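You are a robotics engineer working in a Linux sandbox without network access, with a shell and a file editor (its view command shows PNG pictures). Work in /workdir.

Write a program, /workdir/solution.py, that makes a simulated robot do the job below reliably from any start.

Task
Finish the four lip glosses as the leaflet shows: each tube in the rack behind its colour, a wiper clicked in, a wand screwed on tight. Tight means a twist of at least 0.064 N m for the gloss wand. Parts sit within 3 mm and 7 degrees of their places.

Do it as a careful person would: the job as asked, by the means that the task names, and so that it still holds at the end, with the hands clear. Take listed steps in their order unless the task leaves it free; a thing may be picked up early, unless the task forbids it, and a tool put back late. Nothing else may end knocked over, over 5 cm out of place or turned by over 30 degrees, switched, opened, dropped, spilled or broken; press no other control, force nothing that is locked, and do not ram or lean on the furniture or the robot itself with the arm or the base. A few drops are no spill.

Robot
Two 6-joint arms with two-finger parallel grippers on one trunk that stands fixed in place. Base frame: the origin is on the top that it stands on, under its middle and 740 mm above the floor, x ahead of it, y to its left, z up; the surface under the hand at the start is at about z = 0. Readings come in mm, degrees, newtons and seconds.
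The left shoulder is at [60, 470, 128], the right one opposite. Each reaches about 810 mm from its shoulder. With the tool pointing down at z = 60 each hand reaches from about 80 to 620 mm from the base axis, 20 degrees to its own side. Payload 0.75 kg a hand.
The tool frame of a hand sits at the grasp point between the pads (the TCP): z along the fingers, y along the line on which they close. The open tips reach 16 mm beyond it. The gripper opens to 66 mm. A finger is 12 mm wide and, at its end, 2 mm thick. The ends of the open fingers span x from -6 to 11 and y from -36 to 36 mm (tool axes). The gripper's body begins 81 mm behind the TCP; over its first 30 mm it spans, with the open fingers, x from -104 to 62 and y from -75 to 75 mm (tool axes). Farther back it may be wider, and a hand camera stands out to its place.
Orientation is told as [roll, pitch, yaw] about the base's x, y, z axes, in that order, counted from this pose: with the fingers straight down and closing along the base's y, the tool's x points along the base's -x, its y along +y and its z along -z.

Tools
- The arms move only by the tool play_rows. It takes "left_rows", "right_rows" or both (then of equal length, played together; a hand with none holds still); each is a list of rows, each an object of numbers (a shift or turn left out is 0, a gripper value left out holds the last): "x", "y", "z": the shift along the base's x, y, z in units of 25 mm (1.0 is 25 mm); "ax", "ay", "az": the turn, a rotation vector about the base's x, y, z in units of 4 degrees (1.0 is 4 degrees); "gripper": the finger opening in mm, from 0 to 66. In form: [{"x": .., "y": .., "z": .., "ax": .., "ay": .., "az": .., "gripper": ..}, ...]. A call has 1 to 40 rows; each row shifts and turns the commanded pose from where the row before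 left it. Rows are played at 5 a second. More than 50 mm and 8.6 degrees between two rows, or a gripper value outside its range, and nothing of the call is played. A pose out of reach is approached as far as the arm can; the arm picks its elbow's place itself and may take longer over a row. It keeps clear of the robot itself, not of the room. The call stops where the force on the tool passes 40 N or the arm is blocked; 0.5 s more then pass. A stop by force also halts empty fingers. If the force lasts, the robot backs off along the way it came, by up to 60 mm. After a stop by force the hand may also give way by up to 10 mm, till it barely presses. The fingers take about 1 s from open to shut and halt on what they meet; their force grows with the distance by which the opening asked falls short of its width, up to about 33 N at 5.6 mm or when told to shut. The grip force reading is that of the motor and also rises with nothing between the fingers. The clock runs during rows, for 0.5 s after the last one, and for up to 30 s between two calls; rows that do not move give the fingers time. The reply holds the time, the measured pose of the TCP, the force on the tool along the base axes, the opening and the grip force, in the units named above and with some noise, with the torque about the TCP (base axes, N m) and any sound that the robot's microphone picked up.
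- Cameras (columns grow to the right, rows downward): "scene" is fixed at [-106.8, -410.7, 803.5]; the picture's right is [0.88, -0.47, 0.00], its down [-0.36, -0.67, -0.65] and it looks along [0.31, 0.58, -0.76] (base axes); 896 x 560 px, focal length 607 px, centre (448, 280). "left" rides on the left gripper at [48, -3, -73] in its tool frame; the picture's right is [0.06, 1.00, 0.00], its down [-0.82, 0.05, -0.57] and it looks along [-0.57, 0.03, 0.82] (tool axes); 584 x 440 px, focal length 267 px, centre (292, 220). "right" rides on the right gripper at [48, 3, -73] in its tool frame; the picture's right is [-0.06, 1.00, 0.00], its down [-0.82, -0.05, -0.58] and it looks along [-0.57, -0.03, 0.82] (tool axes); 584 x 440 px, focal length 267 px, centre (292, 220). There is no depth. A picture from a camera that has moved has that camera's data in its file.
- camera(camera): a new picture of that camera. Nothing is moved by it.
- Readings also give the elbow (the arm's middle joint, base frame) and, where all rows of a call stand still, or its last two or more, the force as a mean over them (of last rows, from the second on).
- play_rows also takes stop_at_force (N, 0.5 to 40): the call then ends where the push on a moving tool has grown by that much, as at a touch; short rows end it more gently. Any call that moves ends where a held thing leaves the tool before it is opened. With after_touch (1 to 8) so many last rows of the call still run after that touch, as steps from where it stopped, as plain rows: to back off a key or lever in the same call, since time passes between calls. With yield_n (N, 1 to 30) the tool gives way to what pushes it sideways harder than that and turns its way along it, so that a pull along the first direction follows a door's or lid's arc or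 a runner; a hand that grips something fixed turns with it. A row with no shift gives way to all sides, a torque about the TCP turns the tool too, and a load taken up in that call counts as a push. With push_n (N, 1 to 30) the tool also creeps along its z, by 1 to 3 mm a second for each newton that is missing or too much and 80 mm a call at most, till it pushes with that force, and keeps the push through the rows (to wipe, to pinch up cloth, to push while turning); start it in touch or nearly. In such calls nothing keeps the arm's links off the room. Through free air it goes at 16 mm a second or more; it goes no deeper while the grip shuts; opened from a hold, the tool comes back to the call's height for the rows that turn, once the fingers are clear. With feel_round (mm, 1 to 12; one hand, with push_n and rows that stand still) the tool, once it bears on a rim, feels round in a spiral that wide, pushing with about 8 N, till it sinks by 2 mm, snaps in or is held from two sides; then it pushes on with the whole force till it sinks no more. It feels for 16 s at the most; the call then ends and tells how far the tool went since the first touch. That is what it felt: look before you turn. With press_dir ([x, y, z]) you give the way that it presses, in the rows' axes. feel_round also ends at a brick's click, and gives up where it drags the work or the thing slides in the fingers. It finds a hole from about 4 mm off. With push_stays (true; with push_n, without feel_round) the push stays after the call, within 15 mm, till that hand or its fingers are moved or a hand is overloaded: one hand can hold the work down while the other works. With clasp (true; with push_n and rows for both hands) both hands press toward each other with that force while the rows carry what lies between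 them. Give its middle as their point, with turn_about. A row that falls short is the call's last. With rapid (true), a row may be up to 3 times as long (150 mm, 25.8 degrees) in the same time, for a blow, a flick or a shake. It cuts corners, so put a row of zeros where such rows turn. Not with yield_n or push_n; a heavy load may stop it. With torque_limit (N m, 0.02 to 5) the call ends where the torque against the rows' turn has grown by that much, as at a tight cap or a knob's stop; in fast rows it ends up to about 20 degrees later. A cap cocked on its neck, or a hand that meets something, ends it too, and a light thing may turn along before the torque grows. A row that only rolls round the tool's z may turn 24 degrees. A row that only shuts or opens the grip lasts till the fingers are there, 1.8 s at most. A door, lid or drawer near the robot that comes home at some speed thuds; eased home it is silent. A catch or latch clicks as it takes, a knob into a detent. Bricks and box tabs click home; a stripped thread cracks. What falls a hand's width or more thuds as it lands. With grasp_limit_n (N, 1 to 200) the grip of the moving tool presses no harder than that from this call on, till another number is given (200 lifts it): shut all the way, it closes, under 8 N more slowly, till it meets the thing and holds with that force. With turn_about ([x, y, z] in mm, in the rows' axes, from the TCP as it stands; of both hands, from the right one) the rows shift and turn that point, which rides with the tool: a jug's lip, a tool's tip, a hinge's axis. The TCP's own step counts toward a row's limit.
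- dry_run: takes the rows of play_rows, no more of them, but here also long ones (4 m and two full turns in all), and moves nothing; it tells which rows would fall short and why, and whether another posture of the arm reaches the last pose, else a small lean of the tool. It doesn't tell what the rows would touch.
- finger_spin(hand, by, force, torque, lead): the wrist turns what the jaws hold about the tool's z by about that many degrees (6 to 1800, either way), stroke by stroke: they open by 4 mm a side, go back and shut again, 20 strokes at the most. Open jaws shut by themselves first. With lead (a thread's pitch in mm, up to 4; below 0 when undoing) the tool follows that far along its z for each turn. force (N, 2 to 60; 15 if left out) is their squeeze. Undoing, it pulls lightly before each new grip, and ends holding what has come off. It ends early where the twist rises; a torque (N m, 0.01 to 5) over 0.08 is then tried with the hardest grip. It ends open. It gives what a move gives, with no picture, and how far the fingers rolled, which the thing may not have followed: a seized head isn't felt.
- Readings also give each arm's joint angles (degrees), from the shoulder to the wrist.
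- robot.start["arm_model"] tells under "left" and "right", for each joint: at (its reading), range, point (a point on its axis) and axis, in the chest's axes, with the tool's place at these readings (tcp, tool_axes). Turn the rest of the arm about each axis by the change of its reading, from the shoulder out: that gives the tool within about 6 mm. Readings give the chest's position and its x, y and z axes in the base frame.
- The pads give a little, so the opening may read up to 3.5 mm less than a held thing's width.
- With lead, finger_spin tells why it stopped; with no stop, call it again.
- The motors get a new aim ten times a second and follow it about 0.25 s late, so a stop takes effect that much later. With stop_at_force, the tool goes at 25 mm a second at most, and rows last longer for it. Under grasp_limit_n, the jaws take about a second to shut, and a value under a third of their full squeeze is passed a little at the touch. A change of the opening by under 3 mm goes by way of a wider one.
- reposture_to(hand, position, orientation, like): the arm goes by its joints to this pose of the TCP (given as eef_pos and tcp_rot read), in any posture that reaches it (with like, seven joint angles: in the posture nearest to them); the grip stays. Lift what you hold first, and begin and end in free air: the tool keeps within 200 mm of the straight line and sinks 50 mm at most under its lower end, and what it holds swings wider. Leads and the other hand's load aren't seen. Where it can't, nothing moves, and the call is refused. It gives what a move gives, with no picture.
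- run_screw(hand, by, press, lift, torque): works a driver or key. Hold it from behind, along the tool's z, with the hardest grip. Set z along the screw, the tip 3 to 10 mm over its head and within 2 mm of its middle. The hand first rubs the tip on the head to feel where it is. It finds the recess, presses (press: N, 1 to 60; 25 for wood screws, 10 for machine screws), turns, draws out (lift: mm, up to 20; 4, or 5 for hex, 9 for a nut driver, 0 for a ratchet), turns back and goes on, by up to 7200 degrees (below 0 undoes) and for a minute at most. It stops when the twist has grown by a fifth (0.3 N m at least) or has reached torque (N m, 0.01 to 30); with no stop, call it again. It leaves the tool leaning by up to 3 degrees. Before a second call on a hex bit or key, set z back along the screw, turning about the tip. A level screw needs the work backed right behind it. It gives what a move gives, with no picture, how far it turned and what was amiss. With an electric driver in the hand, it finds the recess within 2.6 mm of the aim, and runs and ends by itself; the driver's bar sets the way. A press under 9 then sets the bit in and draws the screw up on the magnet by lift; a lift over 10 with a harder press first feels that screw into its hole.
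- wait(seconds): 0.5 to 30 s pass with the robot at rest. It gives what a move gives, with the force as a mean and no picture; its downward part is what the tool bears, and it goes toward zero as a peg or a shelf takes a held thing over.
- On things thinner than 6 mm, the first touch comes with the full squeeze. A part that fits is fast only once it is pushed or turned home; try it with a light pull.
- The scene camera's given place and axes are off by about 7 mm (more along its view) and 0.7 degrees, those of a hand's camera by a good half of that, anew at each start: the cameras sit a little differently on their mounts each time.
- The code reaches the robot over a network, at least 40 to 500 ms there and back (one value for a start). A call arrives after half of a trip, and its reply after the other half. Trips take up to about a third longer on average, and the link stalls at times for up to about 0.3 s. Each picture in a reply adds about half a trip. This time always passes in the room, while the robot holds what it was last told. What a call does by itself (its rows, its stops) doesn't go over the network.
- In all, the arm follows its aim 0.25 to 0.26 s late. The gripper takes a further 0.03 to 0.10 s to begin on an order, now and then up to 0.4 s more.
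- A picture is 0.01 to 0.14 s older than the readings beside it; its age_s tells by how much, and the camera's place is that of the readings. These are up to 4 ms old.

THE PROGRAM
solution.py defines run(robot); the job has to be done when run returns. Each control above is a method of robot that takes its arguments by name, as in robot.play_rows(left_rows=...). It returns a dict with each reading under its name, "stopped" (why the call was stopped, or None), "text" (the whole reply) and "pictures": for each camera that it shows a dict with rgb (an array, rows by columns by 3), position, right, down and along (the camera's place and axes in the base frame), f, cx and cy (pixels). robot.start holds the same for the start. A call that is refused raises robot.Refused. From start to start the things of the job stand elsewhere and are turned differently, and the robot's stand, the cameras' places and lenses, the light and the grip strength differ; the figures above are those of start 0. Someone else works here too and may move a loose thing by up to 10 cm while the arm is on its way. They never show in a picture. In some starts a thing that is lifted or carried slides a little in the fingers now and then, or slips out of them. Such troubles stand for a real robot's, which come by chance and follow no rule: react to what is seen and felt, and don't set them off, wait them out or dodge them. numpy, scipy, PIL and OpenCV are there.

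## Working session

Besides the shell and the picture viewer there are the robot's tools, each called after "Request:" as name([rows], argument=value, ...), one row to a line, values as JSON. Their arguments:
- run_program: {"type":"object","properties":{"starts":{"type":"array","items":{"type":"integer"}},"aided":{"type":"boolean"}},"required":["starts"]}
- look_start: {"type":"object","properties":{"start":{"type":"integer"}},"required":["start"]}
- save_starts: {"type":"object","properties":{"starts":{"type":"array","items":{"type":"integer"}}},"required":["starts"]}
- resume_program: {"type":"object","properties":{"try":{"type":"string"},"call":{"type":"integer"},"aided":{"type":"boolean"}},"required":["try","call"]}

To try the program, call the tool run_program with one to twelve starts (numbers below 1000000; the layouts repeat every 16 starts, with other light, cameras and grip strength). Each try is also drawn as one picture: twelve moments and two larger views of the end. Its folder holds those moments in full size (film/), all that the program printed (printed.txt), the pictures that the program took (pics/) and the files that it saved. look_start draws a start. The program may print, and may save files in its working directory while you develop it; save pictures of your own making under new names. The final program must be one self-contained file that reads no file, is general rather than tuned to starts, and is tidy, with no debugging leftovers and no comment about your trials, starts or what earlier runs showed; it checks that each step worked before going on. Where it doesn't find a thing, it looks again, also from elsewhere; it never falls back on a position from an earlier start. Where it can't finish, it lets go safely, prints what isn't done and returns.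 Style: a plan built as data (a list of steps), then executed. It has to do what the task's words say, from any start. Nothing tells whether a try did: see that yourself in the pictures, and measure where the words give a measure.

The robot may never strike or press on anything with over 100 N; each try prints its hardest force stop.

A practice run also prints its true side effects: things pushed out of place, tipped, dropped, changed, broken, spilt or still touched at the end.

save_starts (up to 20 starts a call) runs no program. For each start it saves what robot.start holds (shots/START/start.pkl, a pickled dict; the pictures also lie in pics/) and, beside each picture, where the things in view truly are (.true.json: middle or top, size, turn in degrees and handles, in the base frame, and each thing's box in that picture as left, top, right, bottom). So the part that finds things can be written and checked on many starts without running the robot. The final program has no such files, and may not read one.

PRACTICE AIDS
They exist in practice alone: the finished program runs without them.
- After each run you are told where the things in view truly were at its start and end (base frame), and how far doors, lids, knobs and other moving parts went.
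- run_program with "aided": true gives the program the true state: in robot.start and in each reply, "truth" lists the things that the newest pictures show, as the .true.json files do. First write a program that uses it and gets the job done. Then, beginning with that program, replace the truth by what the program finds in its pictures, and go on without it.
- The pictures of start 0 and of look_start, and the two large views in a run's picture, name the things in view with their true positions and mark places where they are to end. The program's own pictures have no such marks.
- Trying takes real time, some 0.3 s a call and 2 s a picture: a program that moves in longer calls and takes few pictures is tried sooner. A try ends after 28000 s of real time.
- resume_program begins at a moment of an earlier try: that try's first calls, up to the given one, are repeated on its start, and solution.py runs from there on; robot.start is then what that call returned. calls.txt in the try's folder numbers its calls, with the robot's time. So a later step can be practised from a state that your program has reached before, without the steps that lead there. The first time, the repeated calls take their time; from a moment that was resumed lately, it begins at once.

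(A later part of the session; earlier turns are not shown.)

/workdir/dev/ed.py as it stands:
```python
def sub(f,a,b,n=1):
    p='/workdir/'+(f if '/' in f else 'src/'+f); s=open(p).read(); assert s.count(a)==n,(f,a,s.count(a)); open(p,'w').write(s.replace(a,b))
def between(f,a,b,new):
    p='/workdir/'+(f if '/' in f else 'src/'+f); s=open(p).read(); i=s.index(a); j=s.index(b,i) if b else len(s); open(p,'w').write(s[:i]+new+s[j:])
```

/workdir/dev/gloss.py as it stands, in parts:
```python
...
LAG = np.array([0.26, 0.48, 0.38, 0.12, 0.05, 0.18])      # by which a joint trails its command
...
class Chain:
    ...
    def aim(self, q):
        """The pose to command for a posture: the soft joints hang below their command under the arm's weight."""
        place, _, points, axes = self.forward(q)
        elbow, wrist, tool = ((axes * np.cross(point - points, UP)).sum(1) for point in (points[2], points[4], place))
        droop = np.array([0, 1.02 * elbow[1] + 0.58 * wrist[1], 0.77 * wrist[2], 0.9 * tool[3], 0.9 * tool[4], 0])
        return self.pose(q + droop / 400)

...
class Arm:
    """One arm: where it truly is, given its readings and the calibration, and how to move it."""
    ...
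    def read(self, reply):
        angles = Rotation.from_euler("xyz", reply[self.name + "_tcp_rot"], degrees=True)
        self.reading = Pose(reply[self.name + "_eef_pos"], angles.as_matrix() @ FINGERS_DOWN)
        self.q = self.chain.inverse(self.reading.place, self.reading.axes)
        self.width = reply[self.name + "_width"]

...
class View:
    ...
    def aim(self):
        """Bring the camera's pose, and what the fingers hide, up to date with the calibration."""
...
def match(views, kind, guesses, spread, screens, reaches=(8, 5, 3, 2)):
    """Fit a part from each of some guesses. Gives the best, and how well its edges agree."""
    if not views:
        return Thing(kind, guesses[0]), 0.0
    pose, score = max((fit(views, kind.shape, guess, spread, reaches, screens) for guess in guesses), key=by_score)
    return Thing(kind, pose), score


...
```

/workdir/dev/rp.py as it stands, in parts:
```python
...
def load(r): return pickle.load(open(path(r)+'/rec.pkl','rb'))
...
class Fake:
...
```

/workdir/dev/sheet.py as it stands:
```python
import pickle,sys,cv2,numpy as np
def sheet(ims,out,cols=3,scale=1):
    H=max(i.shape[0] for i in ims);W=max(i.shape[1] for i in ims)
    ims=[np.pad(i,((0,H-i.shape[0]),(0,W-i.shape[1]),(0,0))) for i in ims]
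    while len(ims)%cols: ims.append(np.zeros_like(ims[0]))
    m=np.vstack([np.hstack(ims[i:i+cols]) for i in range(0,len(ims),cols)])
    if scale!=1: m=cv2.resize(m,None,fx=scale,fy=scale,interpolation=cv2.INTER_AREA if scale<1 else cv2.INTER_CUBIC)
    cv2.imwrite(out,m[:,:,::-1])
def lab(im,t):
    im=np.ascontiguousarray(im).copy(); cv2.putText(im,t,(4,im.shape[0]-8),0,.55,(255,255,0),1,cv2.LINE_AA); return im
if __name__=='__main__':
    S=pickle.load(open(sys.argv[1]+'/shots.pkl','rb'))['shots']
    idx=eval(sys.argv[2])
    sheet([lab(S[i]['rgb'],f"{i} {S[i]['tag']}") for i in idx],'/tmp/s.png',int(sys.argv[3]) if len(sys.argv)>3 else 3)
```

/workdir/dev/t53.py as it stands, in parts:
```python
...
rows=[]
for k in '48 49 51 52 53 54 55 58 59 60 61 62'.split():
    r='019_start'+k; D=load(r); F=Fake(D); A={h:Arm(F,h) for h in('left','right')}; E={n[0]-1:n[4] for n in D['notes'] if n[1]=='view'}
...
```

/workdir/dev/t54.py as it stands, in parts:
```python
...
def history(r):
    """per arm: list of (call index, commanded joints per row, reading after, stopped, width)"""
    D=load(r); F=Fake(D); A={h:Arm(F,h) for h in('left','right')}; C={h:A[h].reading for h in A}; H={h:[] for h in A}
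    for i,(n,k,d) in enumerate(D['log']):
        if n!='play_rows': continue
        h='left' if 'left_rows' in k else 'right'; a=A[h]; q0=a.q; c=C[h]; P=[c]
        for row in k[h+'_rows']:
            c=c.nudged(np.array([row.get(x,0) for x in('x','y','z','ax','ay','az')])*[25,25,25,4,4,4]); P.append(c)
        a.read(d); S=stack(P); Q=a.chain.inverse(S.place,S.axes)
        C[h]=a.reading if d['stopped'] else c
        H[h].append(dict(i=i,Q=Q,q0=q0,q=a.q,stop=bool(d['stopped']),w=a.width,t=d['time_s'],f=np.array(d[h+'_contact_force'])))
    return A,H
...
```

```bash
cd /workdir/dev; export OMP_NUM_THREADS=1; python t54.py 019_start51 left 0 75 | cut -c1-140; for f in t30 t31 t32 t33 t34 t35 t36 t37 t38 t39 t40 t41; do echo "$f: $(head -c 160 $f.py | tr '\n' ' ')"; done
```

```text
1 22 dc -9.50 -40.39 45.09 -20.64  9.74 -102.76 | dq -10.17 -39.30 42.75 -19.52 11.49 -103.69 | lag  0.67 -0.77  2.93 -0.98 -1.87  0.94
3 9 dc -3.26 18.09 -19.65 -0.68  0.37 -3.78 | dq -2.68 17.67 -18.68 -0.77  0.64 -3.38 | lag  0.09  0.02  1.96 -0.89 -2.13  0.53
5 28 dc -7.16 14.79 -20.71 47.12 -4.96 136.89 | dq -6.63 13.96 -19.71 45.27 -6.39 137.75 | lag -0.44  1.13  0.95  0.63 -0.60 -0.33
7 12 dc  8.26 -23.06 30.09 -5.13 -28.05 45.87 | dq  8.09 -21.79 28.46 -5.89 -26.95 46.71 | lag -0.27 -0.58  2.58  1.42 -1.56 -1.18
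9 17 dc 15.15 39.09 -55.89  3.83 45.90 -62.79 | dq 14.66 38.28 -54.97  5.42 44.97 -62.72 | lag  0.22  0.94  1.64 -0.17 -0.82 -1.25
11 21 dc  7.29 -3.90  6.51 -39.95  5.87 -99.81 | dq  4.50 -1.86  4.43 -26.70  4.10 -69.36 | lag  3.01 -1.13  3.72 -13.25  0.88 -31.69
13 11 dc -27.98 -25.11 37.39 24.06 -3.76 43.45 | dq -25.55 -32.28 45.45 17.52 -11.95 40.66 | lag  0.58  5.44 -4.32 -6.83  9.07 -28.91
15 17 dc 36.42 -15.77 18.13 -30.52 -8.68 -61.71 | dq 31.57 -7.14  7.99 -26.00  2.38 -64.04 | lag  5.43 -3.34  5.82 -11.16 -2.01 -26.58
17 19 dc -57.82 -14.41  6.03 11.63 -7.98 37.52 | dq -57.34 -22.74 13.50 10.92 -13.61 34.28 | lag  4.95  4.49 -1.66 -10.53  3.78 -23.34
43 15 dc 51.22 32.40 -13.35 -5.44 -43.70 -0.46 | dq 52.38 35.96 -13.13 -1.84 -46.07 -7.53 | lag  3.79  1.69 -1.87 -14.11  6.33 -16.28
45 17 dc 11.00 26.19 -40.02 -7.97 38.60 63.80 | dq 16.81 21.02 -30.64 -23.33 29.86 77.21 | lag -2.02  7.27 -11.23  1.43 14.91 -29.69
47 20 dc -31.25 -16.38 26.70 49.44 -24.42 52.95 | dq -25.20 -10.75 15.98 37.08 -16.03 60.59 | lag -8.08  1.45 -0.52 13.52  6.60 -37.33
49 37 dc  7.67 -10.70 13.17 -22.48 -17.74 -165.09 | dq -3.41 -4.73  6.93  4.92 -4.71 -184.87 | lag  3.01 -4.61  5.71 -13.92 -6.41 -17.56
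51 15 dc -38.58 -31.35 13.07 -14.30 49.32 47.54 | dq -40.31 -41.06 20.03 -17.41 39.06 53.82 | lag  4.74  4.24 -1.25 -10.69  3.72 -23.84
60 8 dc 16.28 16.25 15.65 -0.81 -28.34 -8.88 | dq 16.18 17.60 14.63 -0.36 -26.73 -12.84 | lag  4.85  3.24 -0.25 -11.13  2.06 -19.87
62 30 dc  8.15  8.69 -7.94  2.56 11.26 130.56 | dq 23.03  9.34 -5.09 -15.65 10.40 146.23 | lag -10.04  2.78 -3.12  7.19  2.80 -35.55
64 40 dc -31.85 -14.44 12.38 17.15 -15.05 -210.44 | dq -42.59 -5.67  5.37 30.30 -3.84 -221.45 | lag  0.70 -6.12  3.89 -6.17 -8.39 -24.54
65 13 dc -16.80 -1.26  2.88 16.37 -1.09 -58.22 | dq -9.47 -1.38  1.24  6.82 -0.96 -49.74 | lag -6.63 -6.02  5.52  3.33 -8.50 -33.02
67 15 dc 46.76 12.43 -13.57 -25.60 -17.65 78.51 | dq 37.45 11.45 -14.11 -11.36 -16.22 64.01 | lag  2.68 -4.80  6.07 -10.82 -9.78 -18.51
69 6 dc  0.30  4.29  6.31 -0.09 -10.38  0.94 | dq  0.23  3.83  5.25  0.74 -9.89 -0.60 | lag  2.75 -4.30  7.08 -11.65 -10.26 -16.97
71 5 dc -0.15  1.46  1.45  0.22 -2.67 -0.55 | dq  0.08  1.20  1.60  0.60 -2.49 -0.98 | lag  2.52 -4.02  6.91 -12.03 -10.44 -16.54
72 5 dc -0.34  1.90  1.03 -0.16 -2.89 -0.06 | dq -0.05  1.70  0.96  0.50 -2.59 -1.06 | lag  2.24 -3.80  6.97 -12.68 -10.74 -15.54
73 3 dc  0.07  0.13 -0.18 -0.74  0.13  0.90 | dq -0.01  0.07  0.03 -0.39 -0.09  0.32 | lag  2.32 -3.73  6.77 -13.03 -10.52 -14.96
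74 2 dc  0.00  0.00  0.00  0.00  0.00  0.00 | dq -0.02  0.03  0.02 -0.35  0.04  0.39 | lag  2.34 -3.76  6.75 -12.68 -10.57 -15.35
75 14 dc  0.04 -10.42 -12.83  0.24 21.73 -0.64 | dq  0.08 -8.53 -11.89 -1.75 20.22  3.89 | lag  2.29 -5.76  5.90 -10.70 -9.05 -19.87
[ 10.07 -31.83 108.33  -0.56 105.2    8.82]
t30: from sv import * ims=[] for r,i in (('018_start15',60),('018_start15',64),('018_start2',908),('018_start2',936),('018_start9',331),('018_start2',968)):     V,D=
t31: from sv import * import re # size bias: fit with free depth, compare range to truth relative to the rack/other things in the same picture def tr(v,name,c):     
t32: from sv import * ims=[] for r,n in (('018_start2',(0,2)),('018_start4',(0,2)),('018_start9',(0,3)),('018_start15',(0,2))):     V,D=get(r); W=[v for v in V.value
t33: from sv import * S=[] def tr(v,name,c):     T=[t for t in v.truth if name in t['name'] and 'tray' not in t['name']]     if not T: return None     t=min(T,key=la
t34: from sv import * S=[] def tr(v,name,c):     T=[t for t in v.truth if name in t['name'] and 'tray' not in t['name']]     if not T: return None     t=min(T,key=la
t35: from sv import * for r in ('018_start2','018_start4','018_start9','018_start15'):     V,D=get(r); cols=collections.defaultdict(list); hit=collections.Counter();
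t36: from sv import * ims=[] for r,I in (('018_start9',(17,23,25)),('018_start15',(60,64,15)),('018_start2',(10,12))):     V,D=get(r); n0=[n for n in D['notes'] if n
t37: from sv import * R=collections.defaultdict(list); Q=collections.defaultdict(list); rng=np.random.default_rng(0) for r in ('018_start2','018_start4','018_start9'
t38: from t23 import * B=bench_of(1);  for k,t in B.fixtures.items(): print(k.name,t.pose.place,heading(t.pose.axes[:,0]).round()) for p in B.loose:     if p.stray: 
t39: from rp import * A,V,D=views('012_start1'); ims=[] for name,c in (('wiper',(193,414,12)),('wand',(165,-28,11))):     W=sorted([v for v in V if v.shows(v.pixels(
t40: from rp import * import re for r in sys.argv[1:]:     D=load(r); H=collections.Counter(str(d.get('heard')) for _,_,d in D['log'] if d.get('heard')); print(r,dic
t41: from sv import * for r in ('018_start2','018_start4','018_start9','018_start15'):     V,D=get(r); n0=[n for n in D['notes'] if n[1]=='bench'][0]; T=bench_at(r,n
```

```bash
cd /workdir/dev; export OMP_NUM_THREADS=1; python - <<'EOF'
from rp import *
import re
D=load('019_start51'); print(D['log'][11][2]['text'][-700:])
C=collections.Counter()
for k in '48 49 51 52 53 54 55 58 59 60 61 62'.split():
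    D=load('019_start'+k); out=[]
    for i,(n,kk,d) in enumerate(D['log']):
        if n=='play_rows':
            t=[l for l in d['text'].split('\n') if not re.match(r'(time_s|left_|right_|chest|left joints|right joints|heard|truth)',l)]
            for l in t: C[re.sub(r'[-\d.]+','#',l)[:170]]+=1
            if any('short' in l for l in t): out.append(i)
    print(k,out)
for l,c in C.most_common(14): print(c,l)
EOF
```

```text
9, 29.9, 0.0, 42.7, -2.2, 125.9, -1.9]
left_elbow: [155.2, 296.8, 360.0]
left hand out of reach, approached as far as the arm can: row 14 (row 14: joint 5 at its end (1 is at the shoulder); short by 4.0 mm and 5.0 degrees)
right_eef_pos: [239.9, -440.7, 277.0]
right_tcp_rot: [-0.2, 0.3, -0.2]
right_contact_force: [1.9, 1.4, 1.5]
right_ft_torque: [0.01, 0.01, -0.09]
right_width: 66.1
right_finger_force: 0.0
right_joint angles: [9.4, -32.2, 0.0, 110.1, -0.1, 102.6, 9.5]
right_elbow: [-48.6, -488.9, 413.2]
left joints allow a turn about the tool's z of: [170.0, -170.0]
chest position: [-0.1, 0.1, 127.8]
chest axes: [[1.0, 0.0, 0.0], [0.0, 1.0, 0.0], [0.0, 0.0, 1.0]]
head pan, tilt: [-0.3, 59.2]
48 [11, 28, 505]
49 [11, 28, 411, 554, 571, 640, 716, 733, 871, 888, 921, 981, 998, 1056, 1122, 1139, 1190, 1207, 1250, 1267]
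51 [11, 28]
52 [28, 512]
53 [11, 28]
54 [11, 28, 272, 356, 373]
55 [11, 28, 319, 360, 361, 362, 363, 364, 365, 366, 367, 368]
58 [11, 28, 477, 494, 518, 571, 588]
59 [11, 28, 513, 530]
60 [11, 28]
61 [11, 28, 547, 564, 605, 635, 652, 693, 723, 740, 764, 781]
62 [11, 28]
713 stops so far: #, the hardest at # N
611 head pan, tilt: [#, #]
62 stopped in row # (left hand): the torque grew by the amount asked; the commanded pose is now the measured one
31 left hand out of reach, approached as far as the arm can: row # (row #: joint # at its end (# is at the shoulder); short by # mm and # degrees)
30 right hand out of reach, approached as far as the arm can: row # (row #: joint # at its end (# is at the shoulder); short by # mm and # degrees)
30 stopped in row # (right hand): the torque grew by the amount asked; the commanded pose is now the measured one
12 left hand out of reach, approached as far as the arm can: row # (row #: the arm would meet the robot's body; short by # mm and # degrees)
2 stopped in row # (right hand): the force on the tool passed its limit at # N (the readings are from after the stop); the commanded pose is now the measured one
1 stopped in row # (left hand): the force on the tool passed its limit at # N (the readings are from after the stop); the commanded pose is now the measured one
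```

```bash
cd /workdir/dev; export OMP_NUM_THREADS=1; python - <<'EOF'
from ed import *
sub('dev/t54.py',"C[h]=a.reading if d['stopped'] else c","""C[h]=a.reading if d['stopped'] else c
        if len(Q)>13 or 'short' in d['text']: C[h]=a.chain.aim(a.q+LAG*np.sign(Q[-1]-Q[-4]))""")
EOF
python t54.py 019_start51 left 180 209 | cut -c1-140; python - <<'EOF'
from rp import *
import re
for k in '48 49 52 54 55'.split():
    D=load('019_start'+k); F=Fake(D); A={h:Arm(F,h) for h in('left','right')}
    for i,(n,kk,d) in enumerate(D['log']):
        if n=='play_rows' and "robot's body" in d['text']:
            a=A['left' if 'left_rows' in kk else 'right']; a.read(d)
            print(k,i,len(kk[a.name+'_rows']),a.reading.place,a.reading.axis,a.q.round(),[l[55:170] for l in d['text'].split('\n') if 'body' in l][0])
EOF
```

```text
180 9 dc  4.82 16.95 -23.96 -0.45  7.56 -25.38 | dq  4.16 16.25 -24.34 -0.17  7.80 -25.20 | lag  0.40  0.55  0.00 -0.40 -0.19 -0.00
182 8 dc  7.24  9.30 -7.62 -0.42 -2.73  7.55 | dq  7.33  9.30 -7.76 -0.39 -2.50  6.97 | lag  0.31  0.71  0.14 -0.43 -0.41  0.58
184 6 dc  3.22 -2.61 10.60 -0.31 -8.74  3.67 | dq  3.24 -1.54 10.30 -0.23 -9.28  3.56 | lag  0.29 -0.40  0.42 -0.51  0.15  0.69
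185 4 dc -0.12  1.03  0.46 -0.10 -0.64  0.08 | dq  0.02 -0.00  0.82 -0.28 -0.91 -0.00 | lag  0.14  0.64  0.06 -0.33  0.42  0.77
186 4 dc -0.04  0.24 -0.19  0.24 -0.22  0.08 | dq  0.03  0.22 -0.14 -0.01  0.37  0.33 | lag  0.08  0.67  0.01 -0.08 -0.17  0.53
187 3 dc -0.00  0.09 -0.10  0.05 -0.48 -0.50 | dq -0.02 -0.05  0.12  0.25 -0.96 -0.17 | lag  0.10  0.80 -0.20 -0.28  0.32  0.20
188 3 dc  0.00  0.06  0.00 -0.20  0.46  0.04 | dq  0.01  0.04 -0.04 -0.05  0.14  0.02 | lag  0.08  0.83 -0.16 -0.43  0.64  0.21
189 3 dc  0.00  0.05  0.00 -0.14  0.27  0.02 | dq  0.00  0.02 -0.00 -0.06  0.56  0.01 | lag  0.08  0.86 -0.16 -0.51  0.35  0.22
190 3 dc  0.00 -0.16  0.00 -0.08 -0.39  0.01 | dq -0.01  0.10 -0.18  0.05 -0.06 -0.12 | lag  0.09  0.60  0.02 -0.65  0.01  0.36
191 4 dc -0.27  0.57  0.96  0.04 -1.36  0.03 | dq -0.03  0.25  0.41  0.02 -1.55 -0.02 | lag -0.16  0.92  0.57 -0.63  0.21  0.41
192 4 dc -0.00  0.42  0.67 -0.01 -1.09  0.12 | dq  0.01 -0.16  0.33 -0.08 -0.57  0.04 | lag -0.17  1.50  0.91 -0.55 -0.31  0.49
193 7 dc  0.04 -2.85 -4.37  0.02  4.43 -0.09 | dq  0.02 -0.63 -3.26 -0.08  3.94 -0.01 | lag -0.15 -0.72 -0.19 -0.45  0.19  0.41
194 5 dc -3.52  2.83 -8.17  0.40  8.14 -3.81 | dq -3.43  1.38 -8.15  0.09  8.11 -3.35 | lag -0.25  0.76 -0.20 -0.15  0.21 -0.06
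196 6 dc  3.93 -2.36 10.65 -0.32 -8.77  4.04 | dq  3.38 -1.00  9.84 -0.10 -8.53  3.51 | lag  0.31 -0.63  0.60 -0.37 -0.04  0.48
197 4 dc -0.06 -0.16  0.89  0.03 -1.30  0.16 | dq  0.07 -0.46  1.26 -0.12 -1.74  0.13 | lag  0.17 -0.33  0.23 -0.22  0.41  0.52
198 5 dc -0.03  1.41 -0.19  0.19 -0.02 -0.04 | dq -0.00  0.16 -0.03  0.08  0.28 -0.03 | lag  0.14  0.92  0.06 -0.12  0.10  0.51
199 3 dc -0.03  0.31 -0.02 -0.03 -0.33  0.07 | dq -0.00  0.43 -0.01 -0.05 -0.29  0.02 | lag  0.11  0.81  0.06 -0.10  0.07  0.56
200 3 dc -0.00 -0.20 -0.81 -0.05  0.28  0.10 | dq -0.00  0.12 -0.38  0.05  0.13 -0.02 | lag  0.11  0.49 -0.37 -0.20  0.22  0.68
201 3 dc -0.00  0.00  0.15 -0.18  0.23  0.10 | dq -0.01 -0.03  0.05  0.05 -0.15  0.28 | lag  0.12  0.52 -0.26 -0.43  0.60  0.51
202 3 dc  0.00  0.00  0.05 -0.07  0.33 -0.38 | dq  0.04  0.02 -0.08 -0.25  0.95 -0.11 | lag  0.09  0.51 -0.12 -0.25 -0.03  0.24
203 3 dc -0.00 -0.00 -0.00  0.16 -0.62  0.07 | dq -0.03 -0.04  0.02  0.16 -1.05 -0.05 | lag  0.11  0.54 -0.14 -0.25  0.41  0.37
204 3 dc -0.00  0.00  0.00  0.00  0.62 -0.00 | dq  0.04  0.05 -0.05 -0.11  0.71  0.06 | lag  0.07  0.49 -0.09 -0.14  0.32  0.31
205 4 dc -0.25  0.48  1.63  0.11 -1.83 -0.08 | dq -0.04  0.04  1.14  0.28 -1.53  0.01 | lag -0.14  0.93  0.40 -0.31  0.02  0.21
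206 4 dc  0.00  0.43  0.66 -0.15 -1.09  0.02 | dq -0.01  0.42  0.37  0.04 -0.70 -0.11 | lag -0.13  0.94  0.69 -0.50 -0.37  0.34
207 4 dc -0.00  0.45  0.62 -0.01 -1.07  0.03 | dq  0.00  0.61  0.42 -0.01 -0.81  0.01 | lag -0.14  0.78  0.89 -0.50 -0.63  0.36
208 4 dc -0.00  0.34  0.42 -0.00 -0.76  0.03 | dq  0.01  0.35  0.43 -0.00 -0.78  0.02 | lag -0.14  0.77  0.89 -0.50 -0.61  0.37
209 2 dc  0.00  0.00  0.00  0.00  0.00  0.00 | dq  0.01 -0.02  0.36 -0.27 -0.88  0.01 | lag -0.15  0.79  0.53 -0.23  0.28  0.36
[ 10.07 -31.83 108.33  -0.56 105.2    8.82]
48 505 8 [222.2 460.8  60. ] [-0.   -0.01 -1.  ] [  3. -29. 151.   0.  58. -84.] n: row 7 (row 7: the arm would meet the robot's body; short by 6.0 mm and 0.0 degrees)
49 411 8 [202.7 378.   58.8] [-0.03  0.01 -1.  ] [ 33. -25. 149.   0.  58. -64.] n: row 7 (row 7: the arm would meet the robot's body; short by 8.0 mm and 0.0 degrees)
54 272 8 [221.7 468.7  64.8] [-0.01 -0.02 -1.  ] [ -1. -29. 150.   2.  60. -89.] n: row 6 (row 6: the arm would meet the robot's body; short by 6.0 mm and 0.0 degrees)
55 360 4 [244.  425.   35.4] [ 0.12 -0.5  -0.86] [-19. -16. 155.  41.  52.  52.] n: row 2 (row 2: the arm would meet the robot's body; short by 5.0 mm and 0.0 degrees)
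55 361 4 [243.8 424.9  35.3] [ 0.12 -0.5  -0.86] [-19. -16. 155.  41.  52.  52.] n: row 2 (row 2: the arm would meet the robot's body; short by 4.0 mm and 0.0 degrees)
55 362 4 [243.6 424.8  35.2] [ 0.12 -0.5  -0.86] [-19. -16. 155.  40.  52.  52.] n: row 2 (row 2: the arm would meet the robot's body; short by 3.0 mm and 0.0 degrees)
55 363 4 [243.5 424.7  35.1] [ 0.12 -0.5  -0.86] [-19. -16. 155.  40.  52.  52.] n: row 2 (row 2: the arm would meet the robot's body; short by 4.0 mm and 0.0 degrees)
55 364 4 [243.1 424.6  34.9] [ 0.12 -0.5  -0.86] [-19. -16. 156.  41.  52.  52.] n: row 2 (row 2: the arm would meet the robot's body; short by 4.0 mm and 0.0 degrees)
55 365 4 [243.  424.5  34.9] [ 0.12 -0.5  -0.86] [-19. -17. 156.  41.  52.  52.] n: row 2 (row 2: the arm would meet the robot's body; short by 4.0 mm and 0.0 degrees)
55 366 4 [242.9 424.5  34.8] [ 0.12 -0.5  -0.86] [-19. -16. 155.  40.  52.  52.] n: row 2 (row 2: the arm would meet the robot's body; short by 3.0 mm and 0.0 degrees)
55 367 4 [242.8 424.4  34.7] [ 0.12 -0.5  -0.86] [-19. -16. 156.  40.  52.  52.] n: row 2 (row 2: the arm would meet the robot's body; short by 3.0 mm and 0.0 degrees)
55 368 4 [242.7 424.3  34.7] [ 0.12 -0.5  -0.86] [-19. -16. 156.  40.  52.  52.] n: row 2 (row 2: the arm would meet the robot's body; short by 4.0 mm and 0.0 degrees)
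```

```bash
cd /workdir; wc -l src/*; cat src/10_base.py src/20_arm.py
```

```text
  157 src/10_base.py
  222 src/20_arm.py
  179 src/30_view.py
  122 src/40_calibration.py
   87 src/45_things.py
  227 src/50_find.py
  148 src/60_room.py
  249 src/70_bench.py
  308 src/80_carry.py
  107 src/85_finish.py
   51 src/90_plan.py
 1857 total
"""Assemble four lip glosses: tubes into the rack, wipers into the tubes, wands screwed on.

Lengths are in mm, angles in degrees, places in the robot's base frame.
"""
import collections
import copy
import itertools
import operator

import cv2
import numpy as np
from scipy.spatial.transform import Rotation

UP = np.array([0.0, 0.0, 1.0])
FINGERS_DOWN = np.diag([-1.0, 1.0, -1.0])
by_cost, by_score = operator.itemgetter(0), operator.itemgetter(-1)


class Trouble(Exception):
    """A step did not work out; the text tells what was seen or felt."""


# ---------------------------------------------------------------- geometry

def turn(vector):
    return Rotation.from_rotvec(np.array(vector, float), degrees=True).as_matrix()


def turn_of(matrix):
    return Rotation.from_matrix(matrix).as_rotvec(degrees=True)


def about_z(angle):
    return turn([0, 0, angle])


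def norm(vector):
    return np.linalg.norm(vector, axis=-1)


def unit(vector):
    return vector / (norm(vector)[..., None] + 1e-12)


def heading(vector):
    return np.degrees(np.arctan2(vector[1], vector[0]))


def wrap(angle, period=360.0):
    return (angle + period / 2) % period - period / 2


def angle_between(a, b):
    return np.degrees(np.arccos(np.clip(unit(a) @ unit(b), -1, 1)))


def at_height(point, z):
    return np.array([point[0], point[1], z], float)


def hand_axes(facing, lean=0.0):
    """Tool axes with the camera looking toward `facing` and the fingers leaning that way."""
    return about_z(facing) @ turn([0, -lean, 0]) @ FINGERS_DOWN


class Pose:
    """A place and a set of axes."""

    def __init__(self, place, axes=None):
        self.place = np.array(place, float)
        self.axes = np.eye(3) if axes is None else np.array(axes, float)

    def __matmul__(self, other):
        return Pose(self.outer(other.place), self.axes @ other.axes)

    @property
    def axis(self):
        return self.axes[:, 2]

    def inverse(self):
        return Pose(-self.place @ self.axes, self.axes.T)

    def outer(self, points):
        return np.asarray(points, float) @ self.axes.T + self.place

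    def inner(self, points):
        return (np.asarray(points, float) - self.place) @ self.axes

    def shifted(self, shift):
        return Pose(self.place + shift, self.axes)

    def spun(self, angle):
        return Pose(self.place, self.axes @ about_z(angle))

    def nudged(self, change):
        return Pose(self.place + change[:3], turn(change[3:]) @ self.axes)

    def change_to(self, other):
        return np.r_[other.place - self.place, turn_of(other.axes @ self.axes.T)]


def stack(poses):
    """Many poses as one, for the kinematics."""
    return Pose([pose.place for pose in poses], [pose.axes for pose in poses])


def ring(radius, *heights):
    angles = np.linspace(0, 2 * np.pi, 32, endpoint=False)
    return np.array([[radius * np.cos(a), radius * np.sin(a), z] for z in heights for a in angles])


def box(xs, ys, zs):
    return np.array(list(itertools.product(xs, ys, zs)), float)


def block(xs, ys, zs, rounded=False):
    """A box, or the upright cylinder within it: the pose of its middle, its half sizes, and which it is."""
    spans = np.array([xs, ys, zs], float)
    return Pose(spans.mean(1)), np.ptp(spans, axis=1) / 2, rounded


def rod(radius, zs, x=0.0, y=0.0):
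    return block((x - radius, x + radius), (y - radius, y + radius), zs, True)


def placed(blocks, pose):
    return [(pose @ middle, half, rounded) for middle, half, rounded in blocks]


class Solids:
    """Blocks that stand in the way of a hand or of a line of sight."""

    def __init__(self, blocks):
        poses, halves, rounded = zip(*blocks)
        self.halves, self.rounded = np.array(halves, np.float32).T, np.array(rounded)
        self.axes = np.array([pose.axes for pose in poses], np.float32).transpose(1, 2, 0).reshape(3, -1)
        self.origins = np.array([pose.inverse().place for pose in poses], np.float32).T

    def inner(self, points):
        flat = np.asarray(points, np.float32).reshape(-1, 3) @ self.axes
        return flat.reshape(np.shape(points)[:-1] + self.origins.shape) + self.origins

    def distance(self, points):
        """From each point to the nearest block; below zero inside one."""
        spans = np.abs(self.inner(points))
        spans[..., 0, self.rounded] = np.hypot(spans[..., 0, self.rounded], spans[..., 1, self.rounded])
        spans[..., 1, self.rounded] = 0
        beyond = spans - self.halves
        return (np.sqrt((np.maximum(beyond, 0) ** 2).sum(-2)) + np.minimum(beyond.max(-2), 0)).min(-1)

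    def hide(self, eye, points):
        """Whether a block lies between the eye and each point, by more than a graze."""
        start = self.inner(eye)
        way = self.inner(points + 3 * unit(eye - points)) - start + 1e-4
        first, second = (-self.halves - start) / way, (self.halves - start) / way
        enters, leaves = np.minimum(first, second).max(-2), np.maximum(first, second).min(-2)
        return ((enters < leaves) & (enters < 1) & (leaves > 0)).any(-1)
# ---------------------------------------------------------------- arms

JOINTS = [0, 1, 3, 4, 5, 6]
LINKS = np.array([[0, 0, 0], [59.5, 0, 300], [0, 0, 200], [0, 0, 100], [0, 0, 104.8], [0, 0, 95]])
LAG = np.array([0.26, 0.48, 0.38, 0.12, 0.05, 0.18])      # by which a joint trails its command
MOUNTS = {"left": Pose([48, -2.87, -73], turn([-28.11, -26.48, 83.59])),
          "right": Pose([48, 2.87, -73], turn([-26.86, -28.55, 90.17]))}
OFFSET, SAG, BASE, LENS = slice(0, 6), slice(6, 8), slice(8, 10), slice(10, 16)
SPREAD = np.array([3, 3, 3, 3, 3, 3, 0.25, 0.25, 0.5, 0.5, 4, 4, 4, 0.4, 0.4, 0.4])
OPEN = 66.0
STRETCHED = 24.0      # the least bend of the elbow at which the arm is used


def eased(steps):
    """Shares of a way, in at least so many steps, that start and end gently."""
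    t = np.linspace(0, 1, int(np.nan_to_num(steps) * 1.3) + 3)[1:]
    return (t + t * t * (3 - 2 * t)) / 2


class Chain:
    """The kinematics of one arm: waist, shoulder, elbow, and a wrist whose three axes meet in a point."""

    def __init__(self, model, chest):
        self.shoulder = np.array(model["point"][1]) + chest
        self.limits = np.array(model["range"])[JOINTS] + [4, -4]
        self.limits[3:5] = [-150, 150], [15, self.limits[4, 1]]      # well clear of a flip of the wrist
        self.sense = np.sign(model["axis"][0][2])
        self.axes = np.array([[0, 0, self.sense], [0, 1, 0]])[[0, 1, 1, 0, 1, 0]]
        self.cross = np.cross(np.eye(3), self.axes[:, None])

    def forward(self, q):
        """Tool place, tool axes, joint points and joint axes, for one posture or a stack of them."""
        angles = np.radians(q)[..., None, None]
        turns = np.eye(3) + np.sin(angles) * self.cross + (1 - np.cos(angles)) * (self.cross @ self.cross)
        frame = np.broadcast_to(np.eye(3), turns.shape[:-3] + (3, 3))
        place, points, axes = self.shoulder + frame @ np.zeros(3), [], []
        for j in range(6):
            points.append(place)
            axes.append(frame @ self.axes[j])
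            frame = frame @ turns[..., j, :, :]
            place = place + frame @ LINKS[j]
        return place, frame, np.stack(points, -2), np.stack(axes, -2)

    def pose(self, q):
        return Pose(*self.forward(q)[:2])

    def inverse(self, place, axes):
        """The elbow-up joint angles for a tool pose or a stack of them; not numbers where it is too far."""
        reach = place - axes @ LINKS[4:].sum(0) - self.shoulder
        upper, fore = norm(LINKS[1]), norm(LINKS[2] + LINKS[3])
        crank, waist = np.arctan2(LINKS[1, 0], LINKS[1, 2]), np.arctan2(reach[..., 1], reach[..., 0])
        cosine = (norm(reach) ** 2 - upper ** 2 - fore ** 2) / (2 * upper * fore)
        bend = np.arccos(np.where(np.abs(cosine) < 1, cosine, np.nan))
        rise = np.arctan2(norm(reach[..., :2]), reach[..., 2]) - np.arctan2(np.sin(bend), upper / fore + cosine)
        forearm = Rotation.from_euler("ZY", np.stack([waist, np.nan_to_num(rise + bend)], -1)).as_matrix()
        rest = np.swapaxes(forearm, -1, -2) @ axes
        twist, roll = np.arctan2(rest[..., 1, 2], rest[..., 0, 2]), np.arctan2(rest[..., 2, 1], -rest[..., 2, 0])
        angles = [waist, rise - crank, bend + crank, twist, np.arccos(np.clip(rest[..., 2, 2], -1, 1)), roll]
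        return np.degrees(np.stack(angles, -1)) * self.axes.sum(1)

    def allows(self, q):
        return np.all((q > self.limits[:, 0]) & (q < self.limits[:, 1]), -1) & (q[..., 2] > STRETCHED)

    def aim(self, q):
        """The pose to command for a posture: the soft joints hang below their command under the arm's weight."""
        place, _, points, axes = self.forward(q)
        elbow, wrist, tool = ((axes * np.cross(point - points, UP)).sum(1) for point in (points[2], points[4], place))
        droop = np.array([0, 1.02 * elbow[1] + 0.58 * wrist[1], 0.77 * wrist[2], 0.9 * tool[3], 0.9 * tool[4], 0])
        return self.pose(q + droop / 400)

    def jacobian(self, q, point):
        """How a point that rides on the tool shifts and turns with each joint."""
        place, frame, points, axes = self.forward(q)
        shifts = np.radians(np.cross(axes, place + frame @ np.array(point, float) - points))
        return np.vstack([shifts.T, axes.T])


class Arm:
    """One arm: where it truly is, given its readings and the calibration, and how to move it."""

    def __init__(self, robot, name):
        self.robot, self.name = robot, name
        self.side = 1 if name == "left" else -1
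        self.chain = Chain(robot.start["arm_model"][name], np.array(robot.start["chest position"]).round())
        self.shoulder = self.chain.shoulder
        self.errors = np.zeros(len(SPREAD))
        self.lead = np.zeros(6)
        self.mat_colours = []
        self.snaps = 0
        self.load = None      # the part in the fingers, with its pose in the tool's axes
        self.read(robot.start)
        self.picture_bias = self.tool_in(robot.start["pictures"][name]).place - self.reading.place

    def read(self, reply):
        angles = Rotation.from_euler("xyz", reply[self.name + "_tcp_rot"], degrees=True)
        self.reading = Pose(reply[self.name + "_eef_pos"], angles.as_matrix() @ FINGERS_DOWN)
        self.q = self.chain.inverse(self.reading.place, self.reading.axes)
        self.width = reply[self.name + "_width"]

    def hear(self, reply):
        self.snaps += "snap" in str(reply.get("heard"))
        return reply

    def tool_in(self, picture):
        axes = Rotation.from_matrix(np.array([picture["right"], picture["down"], picture["along"]]).T)
        return Pose(picture["position"], axes.as_matrix()) @ MOUNTS[self.name].inverse()

    def look(self):
        picture = self.hear(self.robot.camera(camera=self.name))["pictures"][self.name]
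        tool = self.tool_in(picture)
        return View(self, self.chain.inverse(tool.place - self.picture_bias, tool.axes), picture)

    def joint_errors(self, q, errors):
        """What the joints truly have beyond their readings: fixed offsets and a sag under weight."""
        points = self.chain.forward(q)[2]
        outward = unit((points[..., 4, :] - points[..., 1, :]) * [1, 1, 0])[..., None, :]
        levers = ((points[..., 5:6, :] - points[..., 1:3, :]) * outward).sum(-1) / 400
        sag = np.zeros(np.shape(q))
        sag[..., 1:3] = errors[SAG] * levers
        return errors[OFFSET] + sag

    def tool_at(self, q, errors):
        place, axes = self.chain.forward(q + self.joint_errors(q, errors))[:2]
        return place + np.r_[errors[BASE], 0], axes

    def mount(self, errors=None):
        return MOUNTS[self.name].nudged((self.errors if errors is None else errors)[LENS])

    def pose(self, q=None):
        return Pose(*self.tool_at(self.q if q is None else q, self.errors))

    def joints_for(self, goal):
        """The readings at which the tool is truly at the goal, or at each of a stack of goals."""
        q = self.chain.inverse(goal.place - np.r_[self.errors[BASE], 0], goal.axes)
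        return q - self.joint_errors(q - self.errors[OFFSET], self.errors)

    def call(self, rows, **options):
        reply = self.hear(self.robot.play_rows(**{self.name + "_rows": rows}, **options))
        self.read(reply)
        return reply["stopped"]

    def play(self, path, width=None, touching=False, **options):
        """Lead the joints along a path of readings, each commanded ahead by its lag. Tells why it stopped.

        What a move falls short by is made up in the next one, unless the tool may be touching something.
        """
        if not np.isfinite(path).all():
            raise Trouble(f"the {self.name} arm does not reach that far")
        start, last, lead = self.q, self.q, self.lead
        command, rows = self.chain.aim(start + lead), []
        for q in path:
            lead = np.where(np.abs(q - last) > 0.02, np.sign(q - last) * LAG, np.clip(lead, -0.6 * LAG, 0.6 * LAG))
            target = self.chain.aim(q + lead)
            change = command.change_to(target)
            pieces = int(max(norm(change[:3]) / 48, norm(change[3:]) / 8.4)) + 1
            row = dict(zip(("x", "y", "z", "ax", "ay", "az"), (change / [25, 25, 25, 4, 4, 4] / pieces).tolist()))
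            if width is not None:
                row["gripper"] = float(width)
            rows += [row] * pieces
            command, last = target, q
        rows.append({"x": 0.0})
        for i in range(0, len(rows), 40):
            stopped = self.call(rows[i:i + 40], **options)
            if stopped:
                self.lead = np.zeros(6)
                return stopped
        moved = ((self.q - start) * np.sign(lead) > 0.3) & (np.abs(lead) == LAG)
        trailing = last + lead - self.q
        self.lead = trailing if touching else np.where(moved, lead, np.clip(trailing, -LAG, LAG))
        return None

    def follow(self, path, width=None, touching=False):
        stopped = self.play(path, width, touching)
        if stopped:
            raise Trouble(f"the {self.name} arm was stopped: {stopped}")

    def line(self, q, goal, step=30.0):
        """A path that takes the tool straight from a posture to the goal."""
        start = self.pose(q)
        change = start.change_to(goal)
        shares = eased(max(norm(change[:3]) / step, norm(change[3:]) / 6))
        return np.array([self.joints_for(start.nudged(share * change)) for share in shares])

    def sweep(self, q, end):
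        """A path on which all joints turn evenly from one posture to another."""
        apart = self.pose(q).change_to(self.pose(end))
        return q + np.outer(eased(max(norm(apart[:3]) / 40, np.abs(end - q).max() / 7)), end - q)

    def go(self, goal, step=30.0, width=None):
        self.follow(self.line(self.q, goal, step), width)

    def miss(self, goal, point):
        pose = self.pose()
        return np.r_[goal.outer(point) - pose.outer(point), pose.change_to(goal)[3:]]

    def settle(self, goal, point, across=0.7, height=1.0, angle=1.5, tries=8):
        """Work a point of the tool onto its goal, by the readings."""
        tolerance = np.array([across, height, angle])
        for _ in range(tries):
            step, miss = self.joints_for(goal) - self.q, self.miss(goal, point)
            if np.all([norm(miss[:2]), abs(miss[2]), norm(miss[3:])] < tolerance):
                break
            if norm(miss[:3]) < 2.5 and norm(miss[3:]) < angle:
                step = self.trim(miss, point, np.repeat(tolerance, [2, 1, 3]))
            self.follow(self.q + np.outer(eased(norm(miss[:3]) / 8), step))

    def trim(self, miss, point, tolerance):
        """The joint step for a last small miss: few joints, and none turned back without need."""
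        jacobian = self.chain.jacobian(self.q + self.errors[OFFSET], point) / tolerance[:, None]
        wanted, best = miss / tolerance, (np.inf, None)
        for used in list(itertools.product((False, True), repeat=6))[1:]:
            used, step = np.array(used), np.zeros(6)
            step[used] = np.linalg.lstsq(jacobian[:, used], wanted, rcond=None)[0]
            scatter = (0.03 + 0.06 * np.abs(np.sign(step) * LAG - self.lead)) * used
            cost = norm(jacobian @ step - wanted) ** 2 + ((jacobian * scatter) ** 2).sum()
            if cost < best[0]:
                best = (cost, step)
        return best[1]

    def grip(self, width, squeeze=200):
        self.call([{"gripper": float(width)}, {"x": 0.0}], grasp_limit_n=squeeze)
        return self.width
```

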